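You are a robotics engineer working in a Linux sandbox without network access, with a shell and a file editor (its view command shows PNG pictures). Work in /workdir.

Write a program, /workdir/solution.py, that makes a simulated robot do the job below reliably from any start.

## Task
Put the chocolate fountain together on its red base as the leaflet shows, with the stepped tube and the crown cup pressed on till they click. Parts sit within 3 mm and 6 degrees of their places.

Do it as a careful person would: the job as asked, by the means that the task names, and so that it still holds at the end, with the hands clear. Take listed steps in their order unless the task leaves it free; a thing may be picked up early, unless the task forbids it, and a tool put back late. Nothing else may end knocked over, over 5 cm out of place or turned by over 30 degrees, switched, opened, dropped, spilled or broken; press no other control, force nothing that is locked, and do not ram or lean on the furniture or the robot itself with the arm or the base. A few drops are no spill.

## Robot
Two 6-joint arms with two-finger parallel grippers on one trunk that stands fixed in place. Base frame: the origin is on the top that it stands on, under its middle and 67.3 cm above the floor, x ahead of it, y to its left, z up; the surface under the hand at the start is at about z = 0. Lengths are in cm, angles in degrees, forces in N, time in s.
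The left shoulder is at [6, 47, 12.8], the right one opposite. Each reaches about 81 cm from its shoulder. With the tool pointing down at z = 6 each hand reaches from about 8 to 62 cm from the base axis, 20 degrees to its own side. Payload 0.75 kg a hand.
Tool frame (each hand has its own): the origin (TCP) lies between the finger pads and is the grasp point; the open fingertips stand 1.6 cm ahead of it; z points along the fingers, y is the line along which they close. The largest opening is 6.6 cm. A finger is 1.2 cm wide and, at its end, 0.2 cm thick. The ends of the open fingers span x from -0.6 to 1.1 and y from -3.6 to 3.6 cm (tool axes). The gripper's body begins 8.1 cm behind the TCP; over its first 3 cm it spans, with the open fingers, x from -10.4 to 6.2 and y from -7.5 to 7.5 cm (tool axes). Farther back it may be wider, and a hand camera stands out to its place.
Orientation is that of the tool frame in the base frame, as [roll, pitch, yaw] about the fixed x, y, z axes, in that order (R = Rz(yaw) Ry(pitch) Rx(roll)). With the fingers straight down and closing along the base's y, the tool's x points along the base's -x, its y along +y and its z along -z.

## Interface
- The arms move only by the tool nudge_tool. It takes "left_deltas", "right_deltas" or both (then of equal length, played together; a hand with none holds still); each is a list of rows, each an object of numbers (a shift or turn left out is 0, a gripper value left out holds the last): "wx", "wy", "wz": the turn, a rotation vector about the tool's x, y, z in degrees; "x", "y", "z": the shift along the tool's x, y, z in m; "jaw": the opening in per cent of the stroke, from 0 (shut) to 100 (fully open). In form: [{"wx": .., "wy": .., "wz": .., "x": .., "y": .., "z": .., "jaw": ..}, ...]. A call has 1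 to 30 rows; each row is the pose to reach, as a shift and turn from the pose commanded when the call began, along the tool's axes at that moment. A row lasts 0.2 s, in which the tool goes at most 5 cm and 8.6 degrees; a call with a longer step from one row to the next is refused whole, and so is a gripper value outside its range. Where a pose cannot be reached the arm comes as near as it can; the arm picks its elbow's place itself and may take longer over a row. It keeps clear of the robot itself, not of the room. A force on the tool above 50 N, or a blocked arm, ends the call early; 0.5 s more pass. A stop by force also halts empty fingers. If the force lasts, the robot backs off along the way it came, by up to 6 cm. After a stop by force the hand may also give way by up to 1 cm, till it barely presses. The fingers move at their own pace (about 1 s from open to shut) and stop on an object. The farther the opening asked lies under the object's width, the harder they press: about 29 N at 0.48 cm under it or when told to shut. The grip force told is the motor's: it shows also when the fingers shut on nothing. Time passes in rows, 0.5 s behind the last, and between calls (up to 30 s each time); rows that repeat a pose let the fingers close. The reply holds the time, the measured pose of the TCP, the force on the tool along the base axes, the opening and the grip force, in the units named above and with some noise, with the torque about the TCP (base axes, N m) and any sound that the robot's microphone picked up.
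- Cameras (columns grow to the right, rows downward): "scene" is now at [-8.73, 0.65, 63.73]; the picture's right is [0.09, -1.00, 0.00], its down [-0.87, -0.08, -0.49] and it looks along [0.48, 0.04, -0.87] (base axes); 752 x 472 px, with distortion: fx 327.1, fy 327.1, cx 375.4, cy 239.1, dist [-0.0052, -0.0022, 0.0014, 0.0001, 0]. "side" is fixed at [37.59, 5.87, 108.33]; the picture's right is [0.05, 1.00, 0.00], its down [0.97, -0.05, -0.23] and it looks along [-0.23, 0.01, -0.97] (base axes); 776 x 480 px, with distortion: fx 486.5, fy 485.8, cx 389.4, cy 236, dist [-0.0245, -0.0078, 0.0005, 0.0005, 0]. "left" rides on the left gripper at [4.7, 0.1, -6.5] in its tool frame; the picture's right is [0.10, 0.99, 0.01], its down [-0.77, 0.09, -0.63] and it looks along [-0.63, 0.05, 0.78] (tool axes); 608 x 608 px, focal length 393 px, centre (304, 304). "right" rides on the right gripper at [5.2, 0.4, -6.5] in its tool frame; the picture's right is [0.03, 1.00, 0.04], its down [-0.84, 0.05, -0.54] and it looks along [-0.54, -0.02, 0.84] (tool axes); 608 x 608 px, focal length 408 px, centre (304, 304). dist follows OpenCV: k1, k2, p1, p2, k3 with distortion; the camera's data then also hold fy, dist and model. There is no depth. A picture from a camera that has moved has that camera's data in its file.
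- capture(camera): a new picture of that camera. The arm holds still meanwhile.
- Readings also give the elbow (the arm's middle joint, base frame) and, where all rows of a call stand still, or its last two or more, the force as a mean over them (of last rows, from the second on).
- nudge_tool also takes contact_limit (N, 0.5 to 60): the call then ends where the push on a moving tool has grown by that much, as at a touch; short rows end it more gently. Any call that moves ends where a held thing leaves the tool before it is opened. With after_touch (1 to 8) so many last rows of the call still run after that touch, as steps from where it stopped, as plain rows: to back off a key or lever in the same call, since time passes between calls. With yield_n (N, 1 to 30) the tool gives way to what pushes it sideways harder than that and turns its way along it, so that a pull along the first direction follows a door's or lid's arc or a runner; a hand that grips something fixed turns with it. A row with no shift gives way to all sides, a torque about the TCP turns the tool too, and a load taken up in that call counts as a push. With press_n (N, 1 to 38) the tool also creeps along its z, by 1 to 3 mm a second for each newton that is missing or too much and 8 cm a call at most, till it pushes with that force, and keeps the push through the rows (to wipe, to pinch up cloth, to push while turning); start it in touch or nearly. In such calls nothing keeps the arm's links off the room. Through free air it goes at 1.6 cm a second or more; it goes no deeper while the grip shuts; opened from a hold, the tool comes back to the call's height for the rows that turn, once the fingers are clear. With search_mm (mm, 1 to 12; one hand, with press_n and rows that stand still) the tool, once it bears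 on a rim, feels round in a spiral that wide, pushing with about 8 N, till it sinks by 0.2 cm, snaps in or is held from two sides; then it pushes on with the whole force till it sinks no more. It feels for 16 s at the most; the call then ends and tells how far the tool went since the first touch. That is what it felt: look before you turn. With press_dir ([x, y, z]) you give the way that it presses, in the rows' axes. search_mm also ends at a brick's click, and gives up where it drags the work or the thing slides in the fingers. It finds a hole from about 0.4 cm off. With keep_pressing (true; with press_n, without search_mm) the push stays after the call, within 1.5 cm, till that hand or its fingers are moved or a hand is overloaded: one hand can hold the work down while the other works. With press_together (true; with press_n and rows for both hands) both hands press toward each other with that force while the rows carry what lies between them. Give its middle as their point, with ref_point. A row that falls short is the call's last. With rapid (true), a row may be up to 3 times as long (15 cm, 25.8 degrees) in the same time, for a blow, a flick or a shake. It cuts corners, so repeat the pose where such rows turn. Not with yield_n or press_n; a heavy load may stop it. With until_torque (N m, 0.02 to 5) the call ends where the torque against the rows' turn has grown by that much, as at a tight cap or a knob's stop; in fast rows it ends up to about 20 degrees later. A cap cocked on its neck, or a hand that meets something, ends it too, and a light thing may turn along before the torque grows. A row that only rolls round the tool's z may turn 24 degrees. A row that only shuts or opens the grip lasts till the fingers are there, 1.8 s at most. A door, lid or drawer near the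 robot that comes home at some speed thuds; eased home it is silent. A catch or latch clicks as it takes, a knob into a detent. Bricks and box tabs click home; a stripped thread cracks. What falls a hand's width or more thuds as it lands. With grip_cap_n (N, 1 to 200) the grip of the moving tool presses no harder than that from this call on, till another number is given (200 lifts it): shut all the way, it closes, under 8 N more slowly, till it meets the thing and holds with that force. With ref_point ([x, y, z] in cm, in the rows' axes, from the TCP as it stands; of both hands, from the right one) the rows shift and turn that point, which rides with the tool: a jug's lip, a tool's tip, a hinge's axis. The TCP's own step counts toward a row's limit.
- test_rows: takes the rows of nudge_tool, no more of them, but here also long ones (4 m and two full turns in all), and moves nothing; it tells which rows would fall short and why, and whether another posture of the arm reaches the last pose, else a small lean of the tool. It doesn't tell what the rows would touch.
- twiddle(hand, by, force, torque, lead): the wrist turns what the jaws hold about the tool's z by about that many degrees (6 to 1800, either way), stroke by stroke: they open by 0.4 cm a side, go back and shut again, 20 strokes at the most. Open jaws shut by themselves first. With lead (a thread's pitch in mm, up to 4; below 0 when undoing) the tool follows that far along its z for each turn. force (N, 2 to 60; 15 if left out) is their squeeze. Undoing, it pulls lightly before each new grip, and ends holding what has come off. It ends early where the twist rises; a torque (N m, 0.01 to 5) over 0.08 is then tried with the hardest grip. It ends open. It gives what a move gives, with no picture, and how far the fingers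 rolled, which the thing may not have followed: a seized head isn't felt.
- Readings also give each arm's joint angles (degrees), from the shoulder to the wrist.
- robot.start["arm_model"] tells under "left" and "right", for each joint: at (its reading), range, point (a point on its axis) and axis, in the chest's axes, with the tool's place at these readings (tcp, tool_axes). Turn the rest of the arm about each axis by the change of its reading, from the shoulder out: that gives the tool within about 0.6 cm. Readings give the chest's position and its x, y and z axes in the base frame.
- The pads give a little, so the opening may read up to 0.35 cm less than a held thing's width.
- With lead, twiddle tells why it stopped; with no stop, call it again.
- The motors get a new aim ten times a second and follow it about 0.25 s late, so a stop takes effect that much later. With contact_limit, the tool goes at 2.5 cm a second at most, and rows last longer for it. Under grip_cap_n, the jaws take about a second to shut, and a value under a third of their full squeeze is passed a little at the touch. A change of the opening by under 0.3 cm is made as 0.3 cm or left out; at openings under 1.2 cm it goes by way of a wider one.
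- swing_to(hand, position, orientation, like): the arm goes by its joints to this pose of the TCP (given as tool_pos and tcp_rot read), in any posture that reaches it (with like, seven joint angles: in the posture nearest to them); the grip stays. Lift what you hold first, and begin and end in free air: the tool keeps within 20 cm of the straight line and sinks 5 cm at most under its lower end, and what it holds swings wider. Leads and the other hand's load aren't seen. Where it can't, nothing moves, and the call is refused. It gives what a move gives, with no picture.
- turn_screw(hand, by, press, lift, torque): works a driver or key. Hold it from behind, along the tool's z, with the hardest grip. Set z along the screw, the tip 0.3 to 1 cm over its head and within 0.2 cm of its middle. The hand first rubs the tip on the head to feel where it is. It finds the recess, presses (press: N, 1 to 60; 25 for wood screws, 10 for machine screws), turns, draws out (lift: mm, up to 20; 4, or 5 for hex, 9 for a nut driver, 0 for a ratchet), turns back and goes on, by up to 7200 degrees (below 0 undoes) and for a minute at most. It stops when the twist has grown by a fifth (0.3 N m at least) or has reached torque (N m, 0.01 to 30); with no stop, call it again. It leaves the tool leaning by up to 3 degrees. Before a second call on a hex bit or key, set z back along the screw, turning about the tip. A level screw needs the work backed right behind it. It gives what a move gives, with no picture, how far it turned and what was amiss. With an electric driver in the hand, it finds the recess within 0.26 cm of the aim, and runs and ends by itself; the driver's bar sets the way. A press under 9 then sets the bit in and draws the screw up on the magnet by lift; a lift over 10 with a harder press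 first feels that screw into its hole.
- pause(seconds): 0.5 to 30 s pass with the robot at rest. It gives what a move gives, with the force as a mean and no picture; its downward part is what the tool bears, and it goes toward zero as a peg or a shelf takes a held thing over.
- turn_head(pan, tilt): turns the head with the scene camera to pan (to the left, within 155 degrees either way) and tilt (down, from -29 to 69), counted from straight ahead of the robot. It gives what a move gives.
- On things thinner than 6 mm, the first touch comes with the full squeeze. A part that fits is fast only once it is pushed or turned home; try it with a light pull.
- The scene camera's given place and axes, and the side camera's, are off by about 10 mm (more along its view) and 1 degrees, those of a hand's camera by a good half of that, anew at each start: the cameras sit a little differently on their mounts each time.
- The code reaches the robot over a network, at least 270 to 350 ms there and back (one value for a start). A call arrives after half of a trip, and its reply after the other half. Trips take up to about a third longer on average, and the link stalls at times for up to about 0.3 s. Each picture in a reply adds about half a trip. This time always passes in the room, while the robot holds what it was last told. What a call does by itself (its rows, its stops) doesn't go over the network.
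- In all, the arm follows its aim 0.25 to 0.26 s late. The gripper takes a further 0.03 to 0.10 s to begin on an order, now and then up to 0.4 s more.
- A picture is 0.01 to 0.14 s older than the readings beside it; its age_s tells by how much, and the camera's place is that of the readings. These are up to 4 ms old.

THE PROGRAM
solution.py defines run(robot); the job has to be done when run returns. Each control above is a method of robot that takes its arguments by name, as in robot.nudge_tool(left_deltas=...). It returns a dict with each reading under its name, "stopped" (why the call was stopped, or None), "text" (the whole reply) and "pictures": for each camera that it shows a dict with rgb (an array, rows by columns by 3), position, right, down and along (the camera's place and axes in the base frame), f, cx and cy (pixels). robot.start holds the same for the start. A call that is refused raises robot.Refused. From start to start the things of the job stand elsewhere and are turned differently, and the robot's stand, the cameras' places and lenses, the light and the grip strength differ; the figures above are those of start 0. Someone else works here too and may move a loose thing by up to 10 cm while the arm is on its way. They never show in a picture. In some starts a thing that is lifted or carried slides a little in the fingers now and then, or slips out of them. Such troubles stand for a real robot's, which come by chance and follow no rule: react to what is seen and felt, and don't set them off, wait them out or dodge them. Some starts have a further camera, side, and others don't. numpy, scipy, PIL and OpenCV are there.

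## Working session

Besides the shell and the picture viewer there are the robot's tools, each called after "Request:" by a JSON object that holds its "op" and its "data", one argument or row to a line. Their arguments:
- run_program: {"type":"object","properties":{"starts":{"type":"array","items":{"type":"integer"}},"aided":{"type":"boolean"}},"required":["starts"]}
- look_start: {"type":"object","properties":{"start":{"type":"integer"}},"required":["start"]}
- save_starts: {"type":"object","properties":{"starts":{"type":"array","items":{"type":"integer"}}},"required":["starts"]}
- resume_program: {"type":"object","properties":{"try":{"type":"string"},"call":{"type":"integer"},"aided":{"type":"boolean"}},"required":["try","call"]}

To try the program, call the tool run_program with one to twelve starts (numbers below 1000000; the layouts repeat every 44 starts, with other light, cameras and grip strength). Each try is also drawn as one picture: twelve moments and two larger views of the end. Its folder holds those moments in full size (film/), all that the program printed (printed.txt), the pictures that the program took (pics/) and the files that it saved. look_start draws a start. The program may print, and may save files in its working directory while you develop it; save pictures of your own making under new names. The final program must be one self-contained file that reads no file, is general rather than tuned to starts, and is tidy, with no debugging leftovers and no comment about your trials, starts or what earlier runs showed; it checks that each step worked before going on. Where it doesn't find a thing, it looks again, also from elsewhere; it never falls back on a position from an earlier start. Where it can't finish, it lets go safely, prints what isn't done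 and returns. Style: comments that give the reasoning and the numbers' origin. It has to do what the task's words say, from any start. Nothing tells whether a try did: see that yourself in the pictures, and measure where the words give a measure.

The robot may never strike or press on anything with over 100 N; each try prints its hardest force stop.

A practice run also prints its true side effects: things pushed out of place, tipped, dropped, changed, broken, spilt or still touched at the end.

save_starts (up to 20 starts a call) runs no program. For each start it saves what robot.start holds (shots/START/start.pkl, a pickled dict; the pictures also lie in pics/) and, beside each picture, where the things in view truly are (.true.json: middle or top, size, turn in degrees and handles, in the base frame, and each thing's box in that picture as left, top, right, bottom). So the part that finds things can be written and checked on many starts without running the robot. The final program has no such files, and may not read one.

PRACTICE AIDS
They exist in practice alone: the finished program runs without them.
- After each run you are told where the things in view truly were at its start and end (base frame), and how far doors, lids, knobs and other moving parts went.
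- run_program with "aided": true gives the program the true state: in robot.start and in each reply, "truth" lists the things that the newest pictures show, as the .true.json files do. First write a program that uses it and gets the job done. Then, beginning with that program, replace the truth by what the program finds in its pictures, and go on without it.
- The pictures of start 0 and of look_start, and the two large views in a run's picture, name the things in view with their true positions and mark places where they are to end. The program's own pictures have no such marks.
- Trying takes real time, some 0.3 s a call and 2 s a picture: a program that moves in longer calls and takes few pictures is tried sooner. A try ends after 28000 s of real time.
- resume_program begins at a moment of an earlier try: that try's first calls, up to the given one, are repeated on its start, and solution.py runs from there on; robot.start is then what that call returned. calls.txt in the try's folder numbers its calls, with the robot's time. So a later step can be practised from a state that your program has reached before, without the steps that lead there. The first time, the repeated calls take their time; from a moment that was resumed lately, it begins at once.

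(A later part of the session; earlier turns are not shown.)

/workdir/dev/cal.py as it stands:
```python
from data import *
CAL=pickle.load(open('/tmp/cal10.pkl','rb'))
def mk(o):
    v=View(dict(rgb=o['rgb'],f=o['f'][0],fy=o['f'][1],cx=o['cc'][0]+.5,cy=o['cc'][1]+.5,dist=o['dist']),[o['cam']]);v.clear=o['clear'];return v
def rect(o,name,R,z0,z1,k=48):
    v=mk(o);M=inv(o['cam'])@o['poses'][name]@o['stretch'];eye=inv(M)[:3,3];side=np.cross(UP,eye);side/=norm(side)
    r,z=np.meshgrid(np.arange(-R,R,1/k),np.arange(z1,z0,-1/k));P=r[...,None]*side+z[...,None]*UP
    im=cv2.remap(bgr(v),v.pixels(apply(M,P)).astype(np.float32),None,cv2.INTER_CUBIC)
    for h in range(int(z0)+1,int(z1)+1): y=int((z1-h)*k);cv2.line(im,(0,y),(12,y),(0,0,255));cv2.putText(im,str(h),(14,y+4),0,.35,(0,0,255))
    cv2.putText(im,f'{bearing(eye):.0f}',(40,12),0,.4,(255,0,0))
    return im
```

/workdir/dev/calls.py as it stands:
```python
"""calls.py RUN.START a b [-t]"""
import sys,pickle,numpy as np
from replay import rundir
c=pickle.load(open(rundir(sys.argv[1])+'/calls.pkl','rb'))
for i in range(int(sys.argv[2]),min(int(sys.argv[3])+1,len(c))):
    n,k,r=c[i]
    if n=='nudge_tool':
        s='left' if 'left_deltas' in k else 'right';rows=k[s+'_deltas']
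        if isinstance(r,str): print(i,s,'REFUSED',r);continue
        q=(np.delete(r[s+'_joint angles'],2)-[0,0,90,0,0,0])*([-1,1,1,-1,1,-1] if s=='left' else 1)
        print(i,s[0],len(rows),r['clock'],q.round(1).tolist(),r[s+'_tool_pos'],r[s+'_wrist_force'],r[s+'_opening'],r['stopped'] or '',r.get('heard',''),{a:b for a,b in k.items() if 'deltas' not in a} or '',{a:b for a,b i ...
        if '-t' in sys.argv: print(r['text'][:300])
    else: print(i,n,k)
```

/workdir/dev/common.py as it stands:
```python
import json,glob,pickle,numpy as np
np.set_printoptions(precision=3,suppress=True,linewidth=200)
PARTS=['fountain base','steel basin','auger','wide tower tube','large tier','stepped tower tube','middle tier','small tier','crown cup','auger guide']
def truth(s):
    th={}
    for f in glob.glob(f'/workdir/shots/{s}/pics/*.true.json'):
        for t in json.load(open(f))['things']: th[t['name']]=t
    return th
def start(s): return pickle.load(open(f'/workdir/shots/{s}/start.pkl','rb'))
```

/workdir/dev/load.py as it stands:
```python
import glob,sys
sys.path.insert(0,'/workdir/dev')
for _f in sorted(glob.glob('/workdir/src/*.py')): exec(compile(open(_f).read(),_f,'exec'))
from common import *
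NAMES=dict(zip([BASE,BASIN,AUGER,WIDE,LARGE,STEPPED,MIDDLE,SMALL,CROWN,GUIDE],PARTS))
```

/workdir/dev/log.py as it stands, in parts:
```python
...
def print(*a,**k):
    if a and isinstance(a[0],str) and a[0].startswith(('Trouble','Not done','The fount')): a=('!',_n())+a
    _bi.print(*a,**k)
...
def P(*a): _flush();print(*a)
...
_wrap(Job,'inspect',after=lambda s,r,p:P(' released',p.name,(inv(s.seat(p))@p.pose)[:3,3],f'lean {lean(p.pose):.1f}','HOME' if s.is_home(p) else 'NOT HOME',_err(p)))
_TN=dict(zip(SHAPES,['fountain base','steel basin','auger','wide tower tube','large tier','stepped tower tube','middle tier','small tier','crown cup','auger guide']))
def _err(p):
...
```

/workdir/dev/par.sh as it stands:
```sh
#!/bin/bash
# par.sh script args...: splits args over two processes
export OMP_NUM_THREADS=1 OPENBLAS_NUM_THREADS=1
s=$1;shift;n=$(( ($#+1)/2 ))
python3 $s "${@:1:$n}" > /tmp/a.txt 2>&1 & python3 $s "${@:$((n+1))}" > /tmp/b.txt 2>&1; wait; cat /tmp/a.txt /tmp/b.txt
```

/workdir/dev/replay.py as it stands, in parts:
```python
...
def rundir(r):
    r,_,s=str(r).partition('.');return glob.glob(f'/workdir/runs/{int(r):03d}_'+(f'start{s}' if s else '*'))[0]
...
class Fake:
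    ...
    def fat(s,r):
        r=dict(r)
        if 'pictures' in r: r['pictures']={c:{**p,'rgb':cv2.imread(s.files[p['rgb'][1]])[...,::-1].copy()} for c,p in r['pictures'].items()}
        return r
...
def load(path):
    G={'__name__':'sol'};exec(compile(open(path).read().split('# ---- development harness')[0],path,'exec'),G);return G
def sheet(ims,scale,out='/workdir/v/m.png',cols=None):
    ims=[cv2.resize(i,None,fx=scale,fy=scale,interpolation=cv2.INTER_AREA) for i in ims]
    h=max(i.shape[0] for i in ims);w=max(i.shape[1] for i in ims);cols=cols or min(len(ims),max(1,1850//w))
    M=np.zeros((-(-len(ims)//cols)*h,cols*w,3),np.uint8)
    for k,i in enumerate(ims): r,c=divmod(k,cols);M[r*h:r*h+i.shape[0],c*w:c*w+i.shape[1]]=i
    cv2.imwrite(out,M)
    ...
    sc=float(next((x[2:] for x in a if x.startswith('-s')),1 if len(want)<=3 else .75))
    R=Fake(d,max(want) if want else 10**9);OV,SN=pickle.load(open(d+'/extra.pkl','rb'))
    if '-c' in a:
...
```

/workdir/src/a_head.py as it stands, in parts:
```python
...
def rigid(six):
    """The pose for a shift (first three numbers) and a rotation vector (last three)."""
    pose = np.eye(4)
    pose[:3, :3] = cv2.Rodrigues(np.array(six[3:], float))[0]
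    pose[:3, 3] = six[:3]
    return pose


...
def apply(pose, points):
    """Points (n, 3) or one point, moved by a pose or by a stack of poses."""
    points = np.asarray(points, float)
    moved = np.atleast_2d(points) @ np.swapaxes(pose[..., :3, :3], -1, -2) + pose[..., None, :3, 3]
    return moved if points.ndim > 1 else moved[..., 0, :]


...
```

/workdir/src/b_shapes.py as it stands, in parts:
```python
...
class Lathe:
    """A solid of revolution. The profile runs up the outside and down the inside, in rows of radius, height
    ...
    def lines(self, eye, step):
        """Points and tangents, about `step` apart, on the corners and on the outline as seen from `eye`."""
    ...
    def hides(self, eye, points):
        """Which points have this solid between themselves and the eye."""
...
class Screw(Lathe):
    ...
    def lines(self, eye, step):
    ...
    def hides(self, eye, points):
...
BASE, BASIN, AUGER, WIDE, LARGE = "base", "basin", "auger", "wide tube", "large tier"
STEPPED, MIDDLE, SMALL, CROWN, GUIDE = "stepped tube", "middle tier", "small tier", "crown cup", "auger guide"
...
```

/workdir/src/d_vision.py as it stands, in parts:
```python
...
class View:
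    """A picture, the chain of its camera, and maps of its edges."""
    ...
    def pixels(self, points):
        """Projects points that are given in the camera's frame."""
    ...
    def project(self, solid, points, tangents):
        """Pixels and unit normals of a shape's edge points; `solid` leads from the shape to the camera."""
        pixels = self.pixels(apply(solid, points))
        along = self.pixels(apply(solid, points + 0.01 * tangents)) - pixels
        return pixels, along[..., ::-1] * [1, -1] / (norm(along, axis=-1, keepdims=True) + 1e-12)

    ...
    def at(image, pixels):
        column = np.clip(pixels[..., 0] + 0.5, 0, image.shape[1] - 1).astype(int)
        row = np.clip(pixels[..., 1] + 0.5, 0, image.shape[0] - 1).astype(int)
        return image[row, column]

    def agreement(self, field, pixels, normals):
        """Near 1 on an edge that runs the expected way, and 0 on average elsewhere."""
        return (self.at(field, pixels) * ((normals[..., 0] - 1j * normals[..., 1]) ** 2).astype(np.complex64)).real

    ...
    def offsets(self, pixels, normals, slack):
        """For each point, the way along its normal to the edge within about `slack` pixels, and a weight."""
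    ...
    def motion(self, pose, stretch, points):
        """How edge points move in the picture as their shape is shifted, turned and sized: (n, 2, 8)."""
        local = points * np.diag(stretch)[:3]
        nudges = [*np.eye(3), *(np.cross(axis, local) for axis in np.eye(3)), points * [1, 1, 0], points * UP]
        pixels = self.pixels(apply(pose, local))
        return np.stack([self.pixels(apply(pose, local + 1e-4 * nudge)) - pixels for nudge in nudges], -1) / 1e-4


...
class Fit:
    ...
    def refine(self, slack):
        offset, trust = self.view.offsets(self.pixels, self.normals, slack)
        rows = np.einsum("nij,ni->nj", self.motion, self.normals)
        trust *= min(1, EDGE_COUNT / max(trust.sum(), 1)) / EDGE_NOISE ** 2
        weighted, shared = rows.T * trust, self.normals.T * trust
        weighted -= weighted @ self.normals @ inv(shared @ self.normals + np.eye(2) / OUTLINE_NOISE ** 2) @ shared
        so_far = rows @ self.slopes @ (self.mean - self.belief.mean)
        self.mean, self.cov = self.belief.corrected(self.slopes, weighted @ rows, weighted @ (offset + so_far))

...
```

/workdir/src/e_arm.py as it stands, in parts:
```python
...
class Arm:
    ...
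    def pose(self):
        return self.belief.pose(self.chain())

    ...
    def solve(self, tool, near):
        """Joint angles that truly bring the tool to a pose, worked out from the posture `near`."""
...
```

View /workdir/runs/021_start2/film.png

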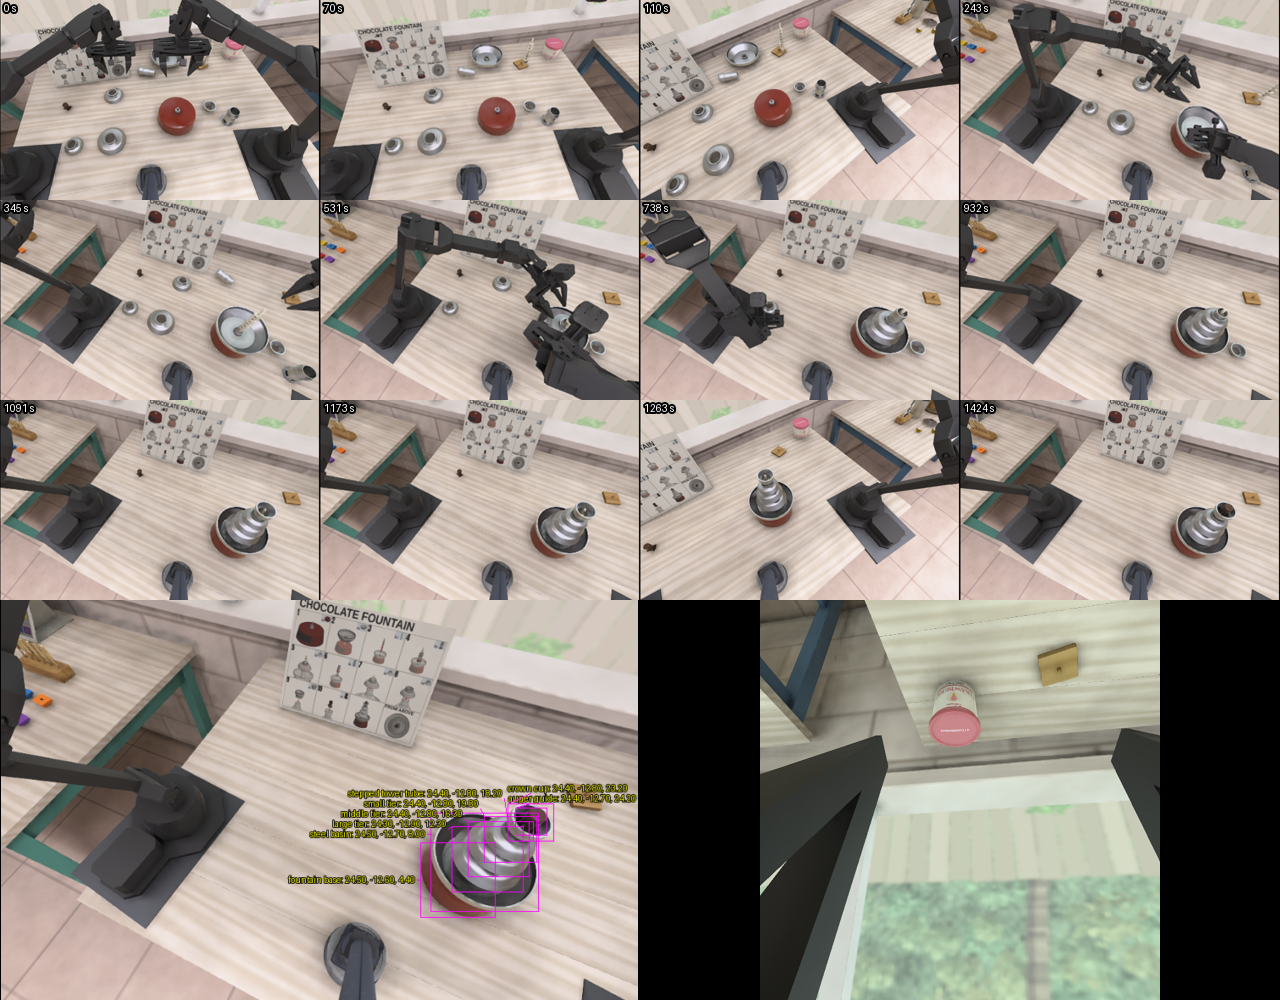

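```bash
cd /workdir/dev && grep -B6 -A0 "^! .*crown" ../runs/021_start2/log.txt | cut -c1-170; grep "^== crown\|^    crown" ../runs/021_start2/log.txt;  python3 calls.py 21.2 486 489 | cut -c1-170;python3 calls.py 21.2 573 578 | cut -c1-170; python3 calls.py 21.2 642 647 | cut -c1-170;  python3 calls.py 21.2 712 716 | cut -c1-170; grep -c "^== auger guide" ../runs/021*/log.txt
```

```text
 released small tier [-0.01  0.01 -0.02] lean 0.5 HOME  ERR [ 0.01  0.1  -0.03] t1
== crown cup 477 right 60 ease 0.75 [  15.    3.   32.   29.   72. -128.]  cpu 76
   # 482 r larg 0.62 midd 0.62 crow 0.71
   # 484 r crow 0.68 crow 0.69
   # 486 r crow 0.68 crow 0.68
 gripped 487 5.24 32.5
! 489 Trouble: the crown cup has left the fingers.
--
    down [-0.06  0.08  0.22] lean 0.3 F [2.8 3.1 0.9]
    down [-0.03  0.05  0.19] lean 0.7 F [2.9 2.6 2.9]
 sunk 569 0.2 [-0.03  0.05  0.19] lean 0.7 F [2.9 2.6 2.9]
   # 570 r smal 0.75 crow 0.76 crow 0.76
   # 571 l basi 0.79 midd 0.64 smal 0.69
 seen [ 0.03 -0.12  0.2 ] lean 1.4 F [2.9 2.6 2.9] hand [-0.19  0.01  0.13 -0.5   1.99]  ERR [0.04 0.06 0.07] t1
! 578 Trouble: the crown cup has left the fingers.
--
   # 639 r smal 0.28 crow 0.76 crow 0.75
   # 640 l basi 0.75 midd 0.56 smal 0.35 crow 0.73 crow 0.76
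 seen [ 0.03 -0.01  0.16] lean 0.5 F [-0.7 -1.   2.3] hand [ 0.05 -0.    0.11  0.   -0.04]  ERR [-0.01  0.12  0.04] t0
   # 641 r smal 0.28 crow 0.75 crow 0.74
   # 642 l basi 0.75 midd 0.61 smal 0.38 crow 0.73 crow 0.75
 seen [ 0.04 -0.01  0.16] lean 0.4 F [-0.7 -1.   2.3] hand [ 0.05 -0.    0.11 -0.01 -0.04]  ERR [-0.01  0.12  0.04] t0
! 647 Trouble: the crown cup has left the fingers.
    crown cup [ 28.52 -28.67   1.05] 0   ERR [-0.05 -0.02  0.04] t0
== crown cup 477 right 60 ease 0.75 [  15.    3.   32.   29.   72. -128.]  cpu 76
    crown cup [ 27.59 -29.     1.04] 0   ERR [0.01 0.11 0.02] t0
== crown cup 534 right 60 ease 0.75 [  16.    5.   29.   26.   75. -135.]  cpu 87
    crown cup [ 24.73 -12.64  23.25] 0 tower  ERR [-0.05  0.15  0.04] t0
== crown cup 625 right 60 ease 0.98 [ 62. -18.  10.  -1.  68.   2.]  cpu 99
    crown cup [ 24.69 -12.6   23.26] 1 tower  ERR [0.01 0.09 0.07] t0
== crown cup 694 right 60 ease 0.97 [ 62. -19.  10.  -1.  68.   2.]  cpu 110
486 capture {'camera': 'right'}
487 r 1 826.1 [20.1, 8.4, 37.5, 32.5, 61.4, -133.4] [28.26, -28.83, 2.92] [-1.1, -0.4, 3.1] 5.24    
488 capture {'camera': 'right'}
489 r 6 829.0 [20.2, 1.7, 34.0, 29.5, 70.2, -126.9] [28.29, -28.93, 7.88] [-1.3, 1.0, -2.1] 1.63 stopped in row 6 (right hand): the held thing left the tool; the commande
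573 r 2 996.4 [48.2, -5.5, 7.5, 27.1, 75.2, -68.2] [24.5, -13.13, 24.86] [1.3, 1.3, 9.1] 5.13    
574 r 2 997.6 [48.2, -5.7, 7.7, 27.1, 74.9, -68.2] [24.47, -13.17, 24.83] [2.0, 3.2, 15.2] 5.13    
575 r 2 999.0 [48.2, -5.7, 7.9, 27.1, 75.0, -68.3] [24.42, -13.24, 24.76] [1.3, 3.1, 17.2] 5.13    
576 r 2 1000.8 [48.2, -4.3, 8.9, 25.9, 75.3, -68.0] [24.54, -13.59, 23.07] [0.8, 2.0, 9.4] 4.79    
577 r 2 1002.0 [48.2, -3.7, 8.9, 25.7, 75.8, -67.9] [24.51, -13.65, 22.62] [-0.4, 1.3, 7.7] 4.67    
578 r 2 1003.8 [48.3, -3.6, 9.6, 25.4, 75.5, -67.8] [24.43, -13.83, 22.09] [1.5, 1.7, 12.1] 4.56    
642 capture {'camera': 'left'}
643 r 2 1149.7 [62.1, -13.3, 15.2, -2.3, 59.0, 1.1] [24.65, -13.23, 24.94] [-1.6, -2.2, 7.6] 5.28    
644 r 2 1150.9 [62.2, -13.3, 15.2, -2.3, 59.1, 1.3] [24.63, -13.25, 24.92] [-0.9, -1.7, 11.6] 5.28    
645 r 2 1152.1 [62.1, -13.0, 15.2, -2.2, 59.3, 1.2] [24.65, -13.21, 24.66] [-1.1, -1.9, 13.9] 5.28    
646 r 2 1153.9 [62.1, -11.6, 16.2, -2.1, 59.5, 1.2] [24.6, -13.33, 23.03] [1.0, 1.8, 8.6] 4.75    
647 r 2 1155.1 [62.1, -11.3, 16.8, -2.1, 59.5, 1.1] [24.49, -13.48, 22.4] [0.3, 2.1, 9.2] 4.6    
712 capture {'camera': 'left'}
713 r 2 1303.7 [62.2, -13.4, 15.4, -1.9, 58.5, 1.0] [24.57, -13.09, 24.95] [-0.1, 0.4, 10.7] 5.13    
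714 r 2 1304.9 [62.2, -13.4, 15.5, -1.9, 58.4, 1.1] [24.58, -13.09, 24.95] [0.6, 1.2, 14.2] 5.13    
715 r 2 1306.2 [62.1, -13.4, 15.5, -1.7, 58.4, 0.6] [24.58, -13.08, 24.93] [1.2, 0.3, 17.8] 5.13    
716 r 2 1307.4 [62.1, -13.3, 15.7, -1.7, 58.4, 0.7] [24.56, -13.13, 24.71] [1.5, 1.4, 20.2] 5.13  snap  
../runs/021_start0/log.txt:2
../runs/021_start12/log.txt:3
../runs/021_start18/log.txt:1
../runs/021_start2/log.txt:1
../runs/021_start28/log.txt:4
../runs/021_start35/log.txt:1
../runs/021_start7/log.txt:3
../runs/021_start8/log.txt:7
```

```bash
cd /workdir/dev && grep -B5 -A6 "^! 165" ../runs/021_start12/log.txt | cut -c1-190; grep -B4 -A1 "^! 229\|^! 289" ../runs/021_start12/log.txt | cut -c1-170;  grep "^    wide\|^== wide\|^    large" ../runs/021_start12/log.txt; grep -B3 -A1 "^! 218" ../runs/021_start7/log.txt | cut -c1-170;  grep "^    wide\|^== wide" ../runs/021_start7/log.txt; python3 replay.py 21.12 164 165 285 287 -s0.7
```

```text
 sunk 158 0.2 [-0.14 -0.01  0.19] lean 0.4 F [-2.2 -0.2  7.5]
   # 159 r
   # 160 l base 0.44 basi 0.71
 UNSEEN [-0.14 -0.01  0.19] lean 0.4 F [-2.2 -0.2  7.5] hand [-0.02  0.01  0.15  0.12 -0.15]  ERR [ 0.06 -0.12 -0.18] t2 yaw -8 key 9
   # 164 l base 0.41 basi 0.76
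! 165 Trouble: the auger is not seen on its seat.
   # 165 r
  find auger 210 0.45 False [[17.0, -28.0, 14.0], [44.0, 52.0, 7.0], [32.0, 45.0, 7.0]]
 aimed right True [ 70. -61.  31.  -3. 104.   4.] [ -9. -17.  19.]
 aimed left True [-65.  25. -13. -79.  38. -85.] [ 5. 18. 20.]
  find auger 218 0.3 True [[17.0, -28.0, 14.0], [44.0, 52.0, 7.0], [53.0, 13.0, 8.0]]
surveyed 218 size [0.89 0.89] table -0.69 cpu 112
   # 221 r wide 0.60
   # 223 r wide 0.66 wide 0.66
   # 225 r wide 0.53 wide 0.52
 gripped 227 3.47 33.0
! 229 Trouble: the wide tube has left the fingers.
   # 228 r
--
    crown cup [ 42.12 -16.62   0.61] 0   ERR [0.06 0.04 0.11] t0
    auger guide [31.96 44.19  1.22] 0   ERR [-0.1   0.15  0.02] t0
== wide tube 284 left 0 ease 0.20 [-48.   1.  28.  -5.  62. -87.] RELAY [16.15  2.85  1.81] cpu 138
   # 287 l wide 0.41 wide 0.25
! 289 Trouble: the wide tube is not before the fingers.
   # 289 l wide 0.41 wide 0.41
    wide tube [25.35 13.94  3.72] 0   ERR [-0.11 -0.09  0.03] t0
    large tier [45.54 -3.3   1.29] 0   ERR [-0.12 -0.03  0.01] t0
    wide tube [25.39 13.97  3.41] 0   ERR [-0.11  0.01  0.04] t0
    large tier [45.67 -3.29  1.03] 0   ERR [-0.03  0.05  0.05] t0
== wide tube 218 right 32 ease 0.62 [ 53.  39. -17.  65.  59. -98.]  cpu 112
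    wide tube [27.38 22.3   1.57] 94   ERR [-0.08  0.16  0.07] t93
    large tier [45.67 -3.32  1.07] 0   ERR [0.01 0.04 0.07] t0
== wide tube 284 left 0 ease 0.20 [-48.   1.  28.  -5.  62. -87.] RELAY [16.15  2.85  1.81] cpu 138
    wide tube [27.41 22.23  1.57] 92   ERR [-0.04  0.09  0.07] t93
    large tier [45.67 -3.35  1.1 ] 0   ERR [0.02 0.02 0.1 ] t0
== wide tube 342 left -30 ease 0.11 [ -72.    8.   24.   27.   71. -125.] RELAY [14.97  0.    1.84] cpu 164
== wide tube 371 right 32 ease 0.55 [ 56.  51. -43.  29. 102.  57.]  cpu 165
    wide tube [ 16.86 -28.18   9.8 ] 2 tower  ERR [ 0.12 -0.08  0.12] t0
    large tier [38.84  3.65  1.08] 0   ERR [0.   0.05 0.1 ] t0
 released auger [-0.02 -0.04  0.  ] lean 0.2 HOME  ERR [-0.02 -0.06 -0.17] t0 yaw 0 key -2
== wide tube 211 right 32 ease 0.72 [  18.   41.  -21.   61.   74. -103.]  cpu 102
   # 216 r base 0.52 basi 0.50 wide 0.66
! 218 Trouble: the wide tube is not before the fingers.
   # 218 r wide 0.22 wide 0.31
    wide tube [51.92 -8.83  3.79] 0   ERR [-0.06  0.18 -0.03] t0
    wide tube [51.95 -8.81  3.74] 0   ERR [-0.05  0.18 -0.01] t0
== wide tube 211 right 32 ease 0.72 [  18.   41.  -21.   61.   74. -103.]  cpu 102
    wide tube [51.93 -8.82  3.61] 0   ERR [-0.06  0.16 -0.04] t0
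== wide tube 264 right 32 ease 0.70 [ 59.  27.   4. -72.  49. 105.]  cpu 121Traceback (most recent call last):
  File "/workdir/dev/replay.py", line 66, in <module>
    for n,s,good,px in best.values() if '-r' not in a else ():
        ^^^^^^^^^^^
ValueError: too many values to unpack (expected 4)
```

```bash
cd /workdir/dev && sed -i 's/for n,s,good,px in best.values()/for n,s,good,px,*_ in best.values()/' replay.py && python3 replay.py 21.7 216 218 -s0.75 && cp ../v/m.png ../v/m1.png && python3 replay.py 21.12 164 165 228 287 289 -s0.75 && python3 - <<'E'
import cv2
a=cv2.imread('/workdir/v/m.png');b=cv2.imread('/workdir/v/m1.png');a[-b.shape[0]:,-b.shape[1]:]=b;cv2.imwrite('/workdir/v/m.png',a)
E
```

```text
(no output)
```

View /workdir/v/m.png

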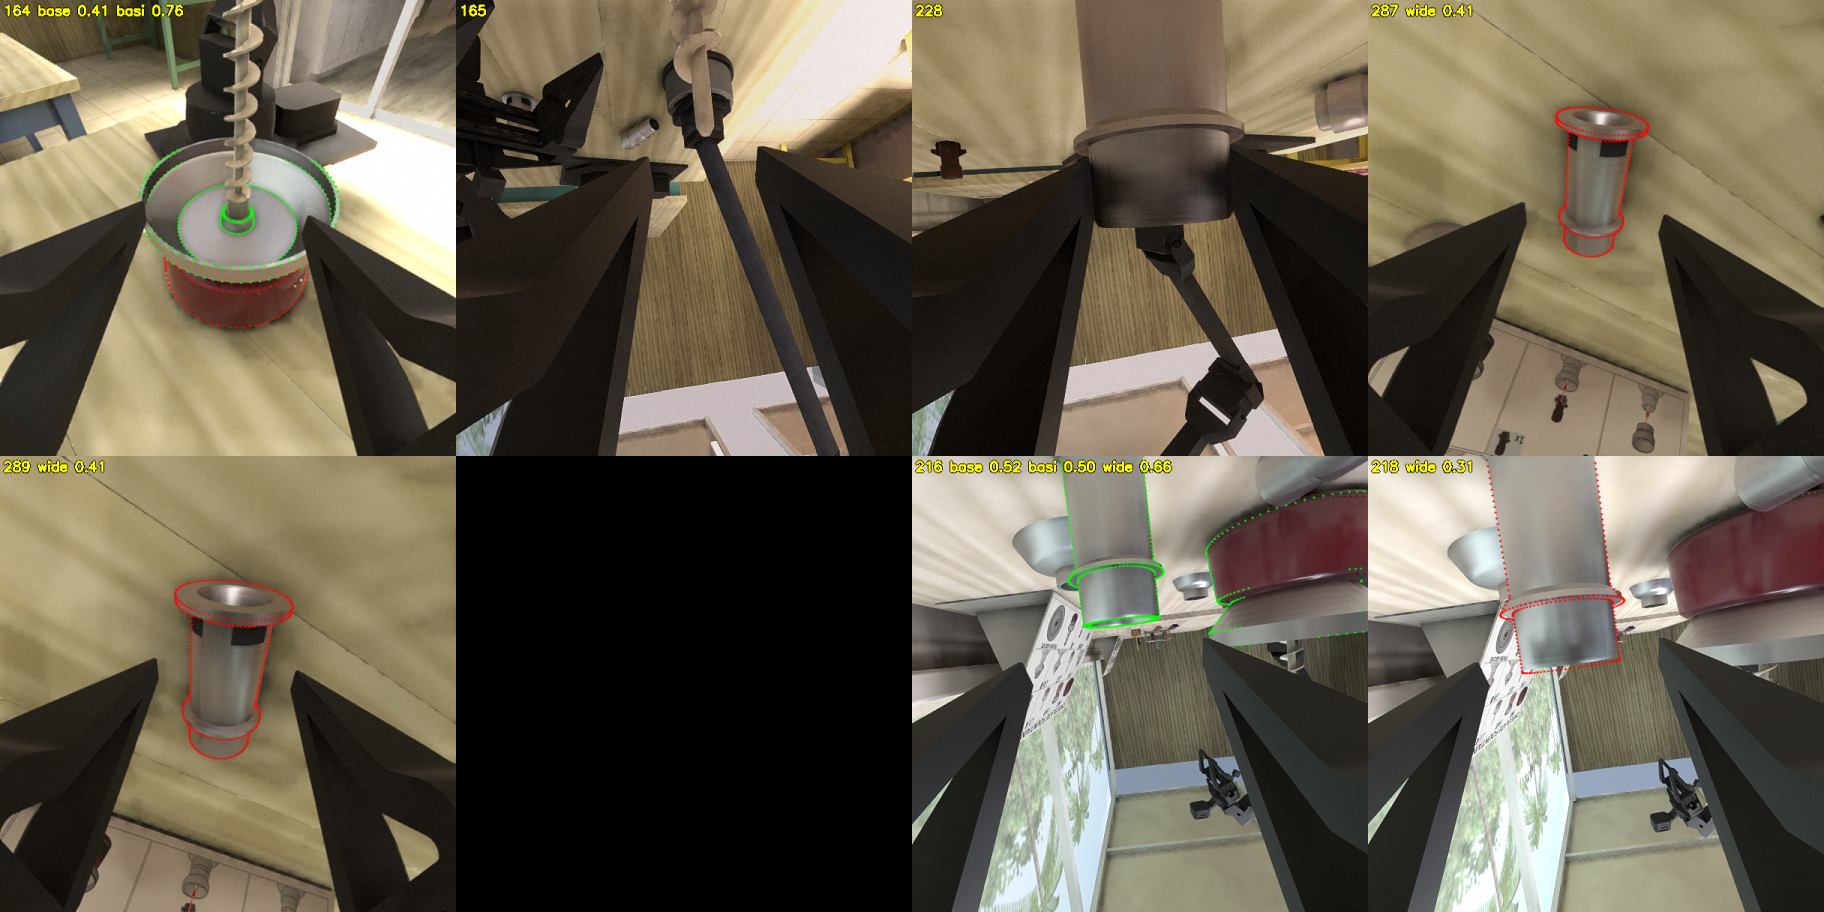

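```bash
cd /workdir/dev && python3 - <<'E'
from replay import *
def pic(r,n):
    R=Fake(rundir(r));c=R.fat(R.rec[n][2])['pictures'];return list(c.values())[0]['rgb'][...,::-1]
a=pic('21.12',289)[140:420,190:470];b=pic('21.12',228)[60:340,190:470];c=pic('21.7',218)[80:360,130:410]
sheet([np.ascontiguousarray(x) for x in(a,b,c)],2.1)
E
wc -l shapefit.py
```

```text
41 shapefit.py
```

View /workdir/v/m.png

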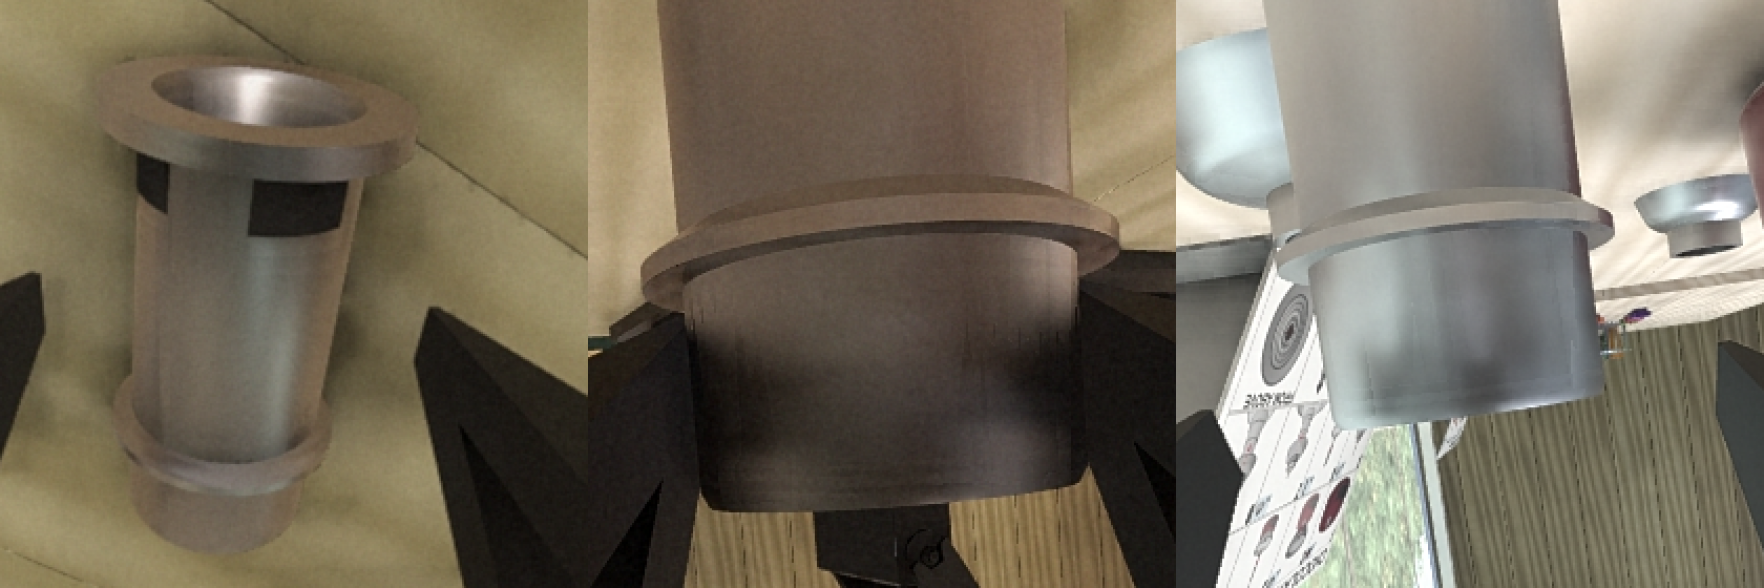

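```bash
cd /workdir/dev && cat > refit.py <<'E'
"""refit.py NAME: bundle fit of a profile; entries that are strings 'name=value' are free"""
from load import *
from replay import Fake,sheet
PROF={
'wide':(WIDE,[(2.7,0,1),(2.7,'a=.45',1),('r=1.95','b=.45',1),('r','c=6.4',.5),('d=2.4','e=6.83',1),('d','f=7.0',1),('r2=1.95','f',1),('r2','g=9.05',.3),('h=1.86',9.2,1),('i=1.72',9.2,1),('i',8,0),(1.58,8,0),(1.58,.4,0),('j=1.85',0,1)]),
'basin':(BASIN,[('a=6.0',0,1),(8.6,'b=2.99',1),(8.6,4.6,1),('c=8.27',4.6,1),('c','d=3.17',1),('e=5.88','f=.28',1),('g=1.68','f',1),('h=1.5','i=1.6',1),('j=1.23','i',1),('j',0,1)]),
'stepped':(STEPPED,[('a=1.48',0,1),('b=1.63','c=.25',.3),('b','d=1.0',.3),('e=2.02','d',.6),('e','f=3.2',.3),('g=1.82','f2=3.25',.3),('g','h=7.0',.3),('i=1.63','h2=7.05',.3),('i','j=10.0',.3),('k=1.53',10.2,1),('l=1.3',10.2,1),('m=1.3',0,1)]),
'crown':(CROWN,[('a=2.0',0,1),('a','b=.93',.3),(2.6,'c=1.79',.3),(2.6,2.8,1),('d=2.27',2.8,1),('d','e=2.0',.3),('f=1.8','g=1.2',.3),('h=1.3','g',1),('h','i=1.0',1),(1.65,1,0),(1.65,0,0)]),
'guide':(GUIDE,[('a=.86',0,1),('a2=.86','b=2.57',.3),('r=1.06','c=2.77',.3),('r','d=4.0',.3),('e=.93',4.2,1),(0,4.2,0),(0,0,0)]),
}
def main(key):
    name,prof=PROF[key];P={}
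    for row in prof:
        for v in row:
            if isinstance(v,str) and '=' in v: P[v.split('=')[0]]=float(v.split('=')[1])
    keys=list(P);x=np.array([P[k] for k in keys]);x0=x.copy()
    def mk(x):
        s=Lathe.__new__(Lathe);p=np.array([[x[keys.index(v.split('=')[0])] if isinstance(v,str) else v for v in row] for row in prof])
        s.start,s.sharp=p[:,:2],p[:,2];s.run=np.roll(s.start,-1,0)-s.start;return s
    V=[]
    for d in sorted(glob.glob('/workdir/runs/02[1-9]*')):
        OV,SN=pickle.load(open(d+'/extra.pkl','rb'));R=Fake(d);eyes=[]
        for n,fs in OV.items():
            fs=[f for f in fs if f[0]==name and f[1]>.38]
            if not fs or R.rec[n][0]!='capture' or R.rec[n][1]['camera']=='scene': continue
            f=max(fs,key=lambda f:f[1]);e=inv(f[4])[:3,3];e=np.array([norm(e[:2]),e[2]])
            if norm(e)<26 and all(norm(e-o)>2.5 for o in eyes):
                eyes.append(e);v=View(list(R.fat(R.rec[n][2])['pictures'].values())[0],None);del v.soft_field
                b=R.truth['fountain base']['size'];V.append([v,f[4],np.diag([b[0]/16.4]*2+[b[2]/10.1,1]),cKDTree(f[3]),np.zeros(6)])
    print(len(V),'views');m=len(x)
    for slack in (3,2.5,2,1.5,1.2,1,1,.8,.8):
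        H=np.eye(m)/.15**2;g=(x0-x)/.15**2;S=mk(x);SS=[mk(x+1e-6*e) for e in np.eye(m)];back=[];sc=[];ims=[];per=[[] for _ in prof]
        for w in V:
            v,p0,st,tree,u=w;pose=p0@rigid(u);eye=inv(pose@st)[:3,3];step=.2
            pts,tan=S.lines(eye,step);px,nr=v.project(pose@st,pts,tan)
            ok=~S.hides(eye,pts)&(tree.query(px)[0]<(40 if eye[2]<0 else 14))&(v.at(v.clear,px)>0)
            if ok.sum()<20: continue
            px,nr=px[ok],nr[ok];off,tr=v.offsets(px,nr,slack);ag=v.agreement(v.field,px,nr);sc.append(ag.mean())
            for k,(r,z) in enumerate(S.start): per[k]+=list(ag[(abs(pts[ok][:,2]-z)<1e-6)&(abs(norm(pts[ok][:,:2],axis=1)-r)<1e-6)])
            A=np.array([((v.pixels(apply(pose@st,s.lines(eye,step)[0][ok]))-px)*nr).sum(1)/1e-6 if len(s.lines(eye,step)[0])==len(ok) else np.zeros(ok.sum()) for s in SS]).T
            B=np.einsum('nij,ni->nj',v.motion(pose,st,pts[ok]),nr)[:,:6];tr=tr*min(1,60/tr.sum())/slack**2
            pr=1/np.array([.1,.1,.1,.015,.015,1e-4])**2;D=inv(B.T*tr@B+np.diag(pr));C=A.T*tr@B;gb=B.T*tr@off-pr*u
            H+=A.T*tr@A-C@D@C.T;g+=A.T*tr@off-C@D@gb;back.append((w,D,C,gb));ims.append((v,px,ag))
        dx=np.linalg.solve(H,g);x=x+dx
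        for w,D,C,gb in back: w[4]=w[4]+D@(gb-C.T@dx)
        print(slack,round(np.mean(sc),3),end='; ')
    print('\n',{k:f'{a:.2f}±{b:.2f}' for k,a,b in zip(keys,x,np.sqrt(np.diag(inv(H))))})
    print('corner agreement',[(round(r,2),round(z,2),round(float(np.mean(a)),2)) for (r,z),a in zip(S.start.tolist(),per) if a])
    out=[]
    for v,px,ag in [ims[i] for i in np.random.default_rng(1).permutation(len(ims))[:10]]:
        c=np.clip((px.min(0)+px.max(0))/2,130,478).astype(int)-130;im=cv2.resize(v.rgb[c[1]:c[1]+260,c[0]:c[0]+260,::-1].astype(np.uint8),None,fx=1.4,fy=1.4)
        for q,a in zip((px-c+.5)*1.4,ag): im[int(np.clip(q[1],0,363)),int(np.clip(q[0],0,363))]=(0,255,0) if a>.3 else (0,0,255)
        out.append(im)
    sheet(out,1)
for k in sys.argv[1:]: main(k)
E
cd /workdir; time dev/par.sh dev/refit.py wide stepped guide basin crown
```

```text
45 views
3 0.451; 2.5 0.515; 2 0.569; 1.5 0.593; 1.2 0.608; 1 0.619; 1 0.624; 0.8 0.625; 0.8 0.627; 
 {'a': '0.51±0.00', 'r': '1.99±0.00', 'b': '0.51±0.00', 'c': '6.54±0.00', 'd': '2.38±0.00', 'e': '6.81±0.00', 'f': '7.01±0.00', 'r2': '1.99±0.00', 'g': '9.18±0.00', 'h': '1.89±0.00', 'i': '1.74±0.00', 'j': '1.80±0.01'}
corner agreement [(2.7, 0.0, 0.55), (2.7, 0.51, 0.5), (1.99, 0.51, 0.64), (1.99, 6.55, 0.53), (2.38, 6.81, 0.65), (2.38, 7.01, 0.68), (1.98, 7.01, 0.57), (1.98, 9.18, 0.4), (1.88, 9.2, 0.55), (1.75, 9.2, 0.69), (1.8, 0.0, 0.61)]
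84 views
3 0.523; 2.5 0.594; 2 0.615; 1.5 0.626; 1.2 0.632; 1 0.636; 1 0.639; 0.8 0.642; 0.8 0.642; 
 {'a': '1.49±0.00', 'b': '1.63±0.00', 'c': '0.16±0.00', 'd': '1.00±0.00', 'e': '2.02±0.00', 'f': '3.20±0.00', 'g': '1.83±0.00', 'f2': '3.18±0.00', 'h': '6.96±0.00', 'i': '1.64±0.00', 'h2': '6.94±0.01', 'j': '10.10±0.00', 'k': '1.52±0.00', 'l': '1.32±0.00', 'm': '1.36±0.00'}
corner agreement [(1.49, 0.0, 0.67), (1.63, 0.16, 0.23), (1.63, 1.0, 0.47), (2.02, 1.0, 0.56), (2.02, 3.2, 0.48), (1.83, 3.18, 0.61), (1.83, 6.96, 0.44), (1.64, 6.94, 0.57), (1.64, 10.1, 0.43), (1.52, 10.2, 0.62), (1.32, 10.2, 0.81), (1.36, 0.0, 0.8)]
44 views
3 0.532; 2.5 0.53; 2 0.531; 1.5 0.534; 1.2 0.544; 1 0.547; 1 0.55; 0.8 0.552; 0.8 0.554; 
 {'a': '0.84±0.00', 'a2': '0.89±0.00', 'b': '2.58±0.00', 'r': '1.07±0.00', 'c': '2.77±0.00', 'd': '4.05±0.00', 'e': '0.93±0.00'}
corner agreement [(0.84, 0.0, 0.59), (0.89, 2.58, 0.27), (1.07, 2.76, 0.36), (1.07, 4.05, 0.33), (0.93, 4.2, 0.6)]
40 views
3 0.589; 2.5 0.703; 2 0.73; 1.5 0.741; 1.2 0.748; 1 0.752; 1 0.754; 0.8 0.754; 0.8 0.755; 
 {'a': '6.00±0.01', 'b': '2.96±0.02', 'c': '8.29±0.00', 'd': '3.11±0.00', 'e': '5.88±0.00', 'f': '0.27±0.01', 'g': '1.61±0.00', 'h': '1.49±0.00', 'i': '1.54±0.01', 'j': '1.29±0.00'}
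corner agreement [(6.0, 0.0, 0.78), (8.6, 2.96, 0.77), (8.6, 4.6, 0.69), (8.29, 4.6, 0.89), (8.29, 3.11, 0.87), (5.88, 0.27, 0.81), (1.61, 0.27, 0.6), (1.49, 1.54, 0.59), (1.29, 1.54, 0.76), (1.29, 0.0, 0.76)]
48 views
3 0.629; 2.5 0.651; 2 0.661; 1.5 0.673; 1.2 0.68; 1 0.684; 1 0.687; 0.8 0.687; 0.8 0.687; 
 {'a': '2.00±0.00', 'b': '0.99±0.01', 'c': '1.78±0.00', 'd': '2.29±0.00', 'e': '2.01±0.01', 'f': '1.68±0.01', 'g': '1.31±0.00', 'h': '1.38±0.00', 'i': '0.94±0.01'}
corner agreement [(2.0, 0.0, 0.73), (2.0, 0.99, 0.4), (2.6, 1.78, 0.47), (2.6, 2.8, 0.73), (2.29, 2.8, 0.81), (2.29, 2.01, -0.0), (1.69, 1.31, 0.28), (1.38, 1.31, 0.69), (1.38, 0.94, 0.51)]
real	0m52.842s
user	1m20.740s
sys	0m2.196s
```

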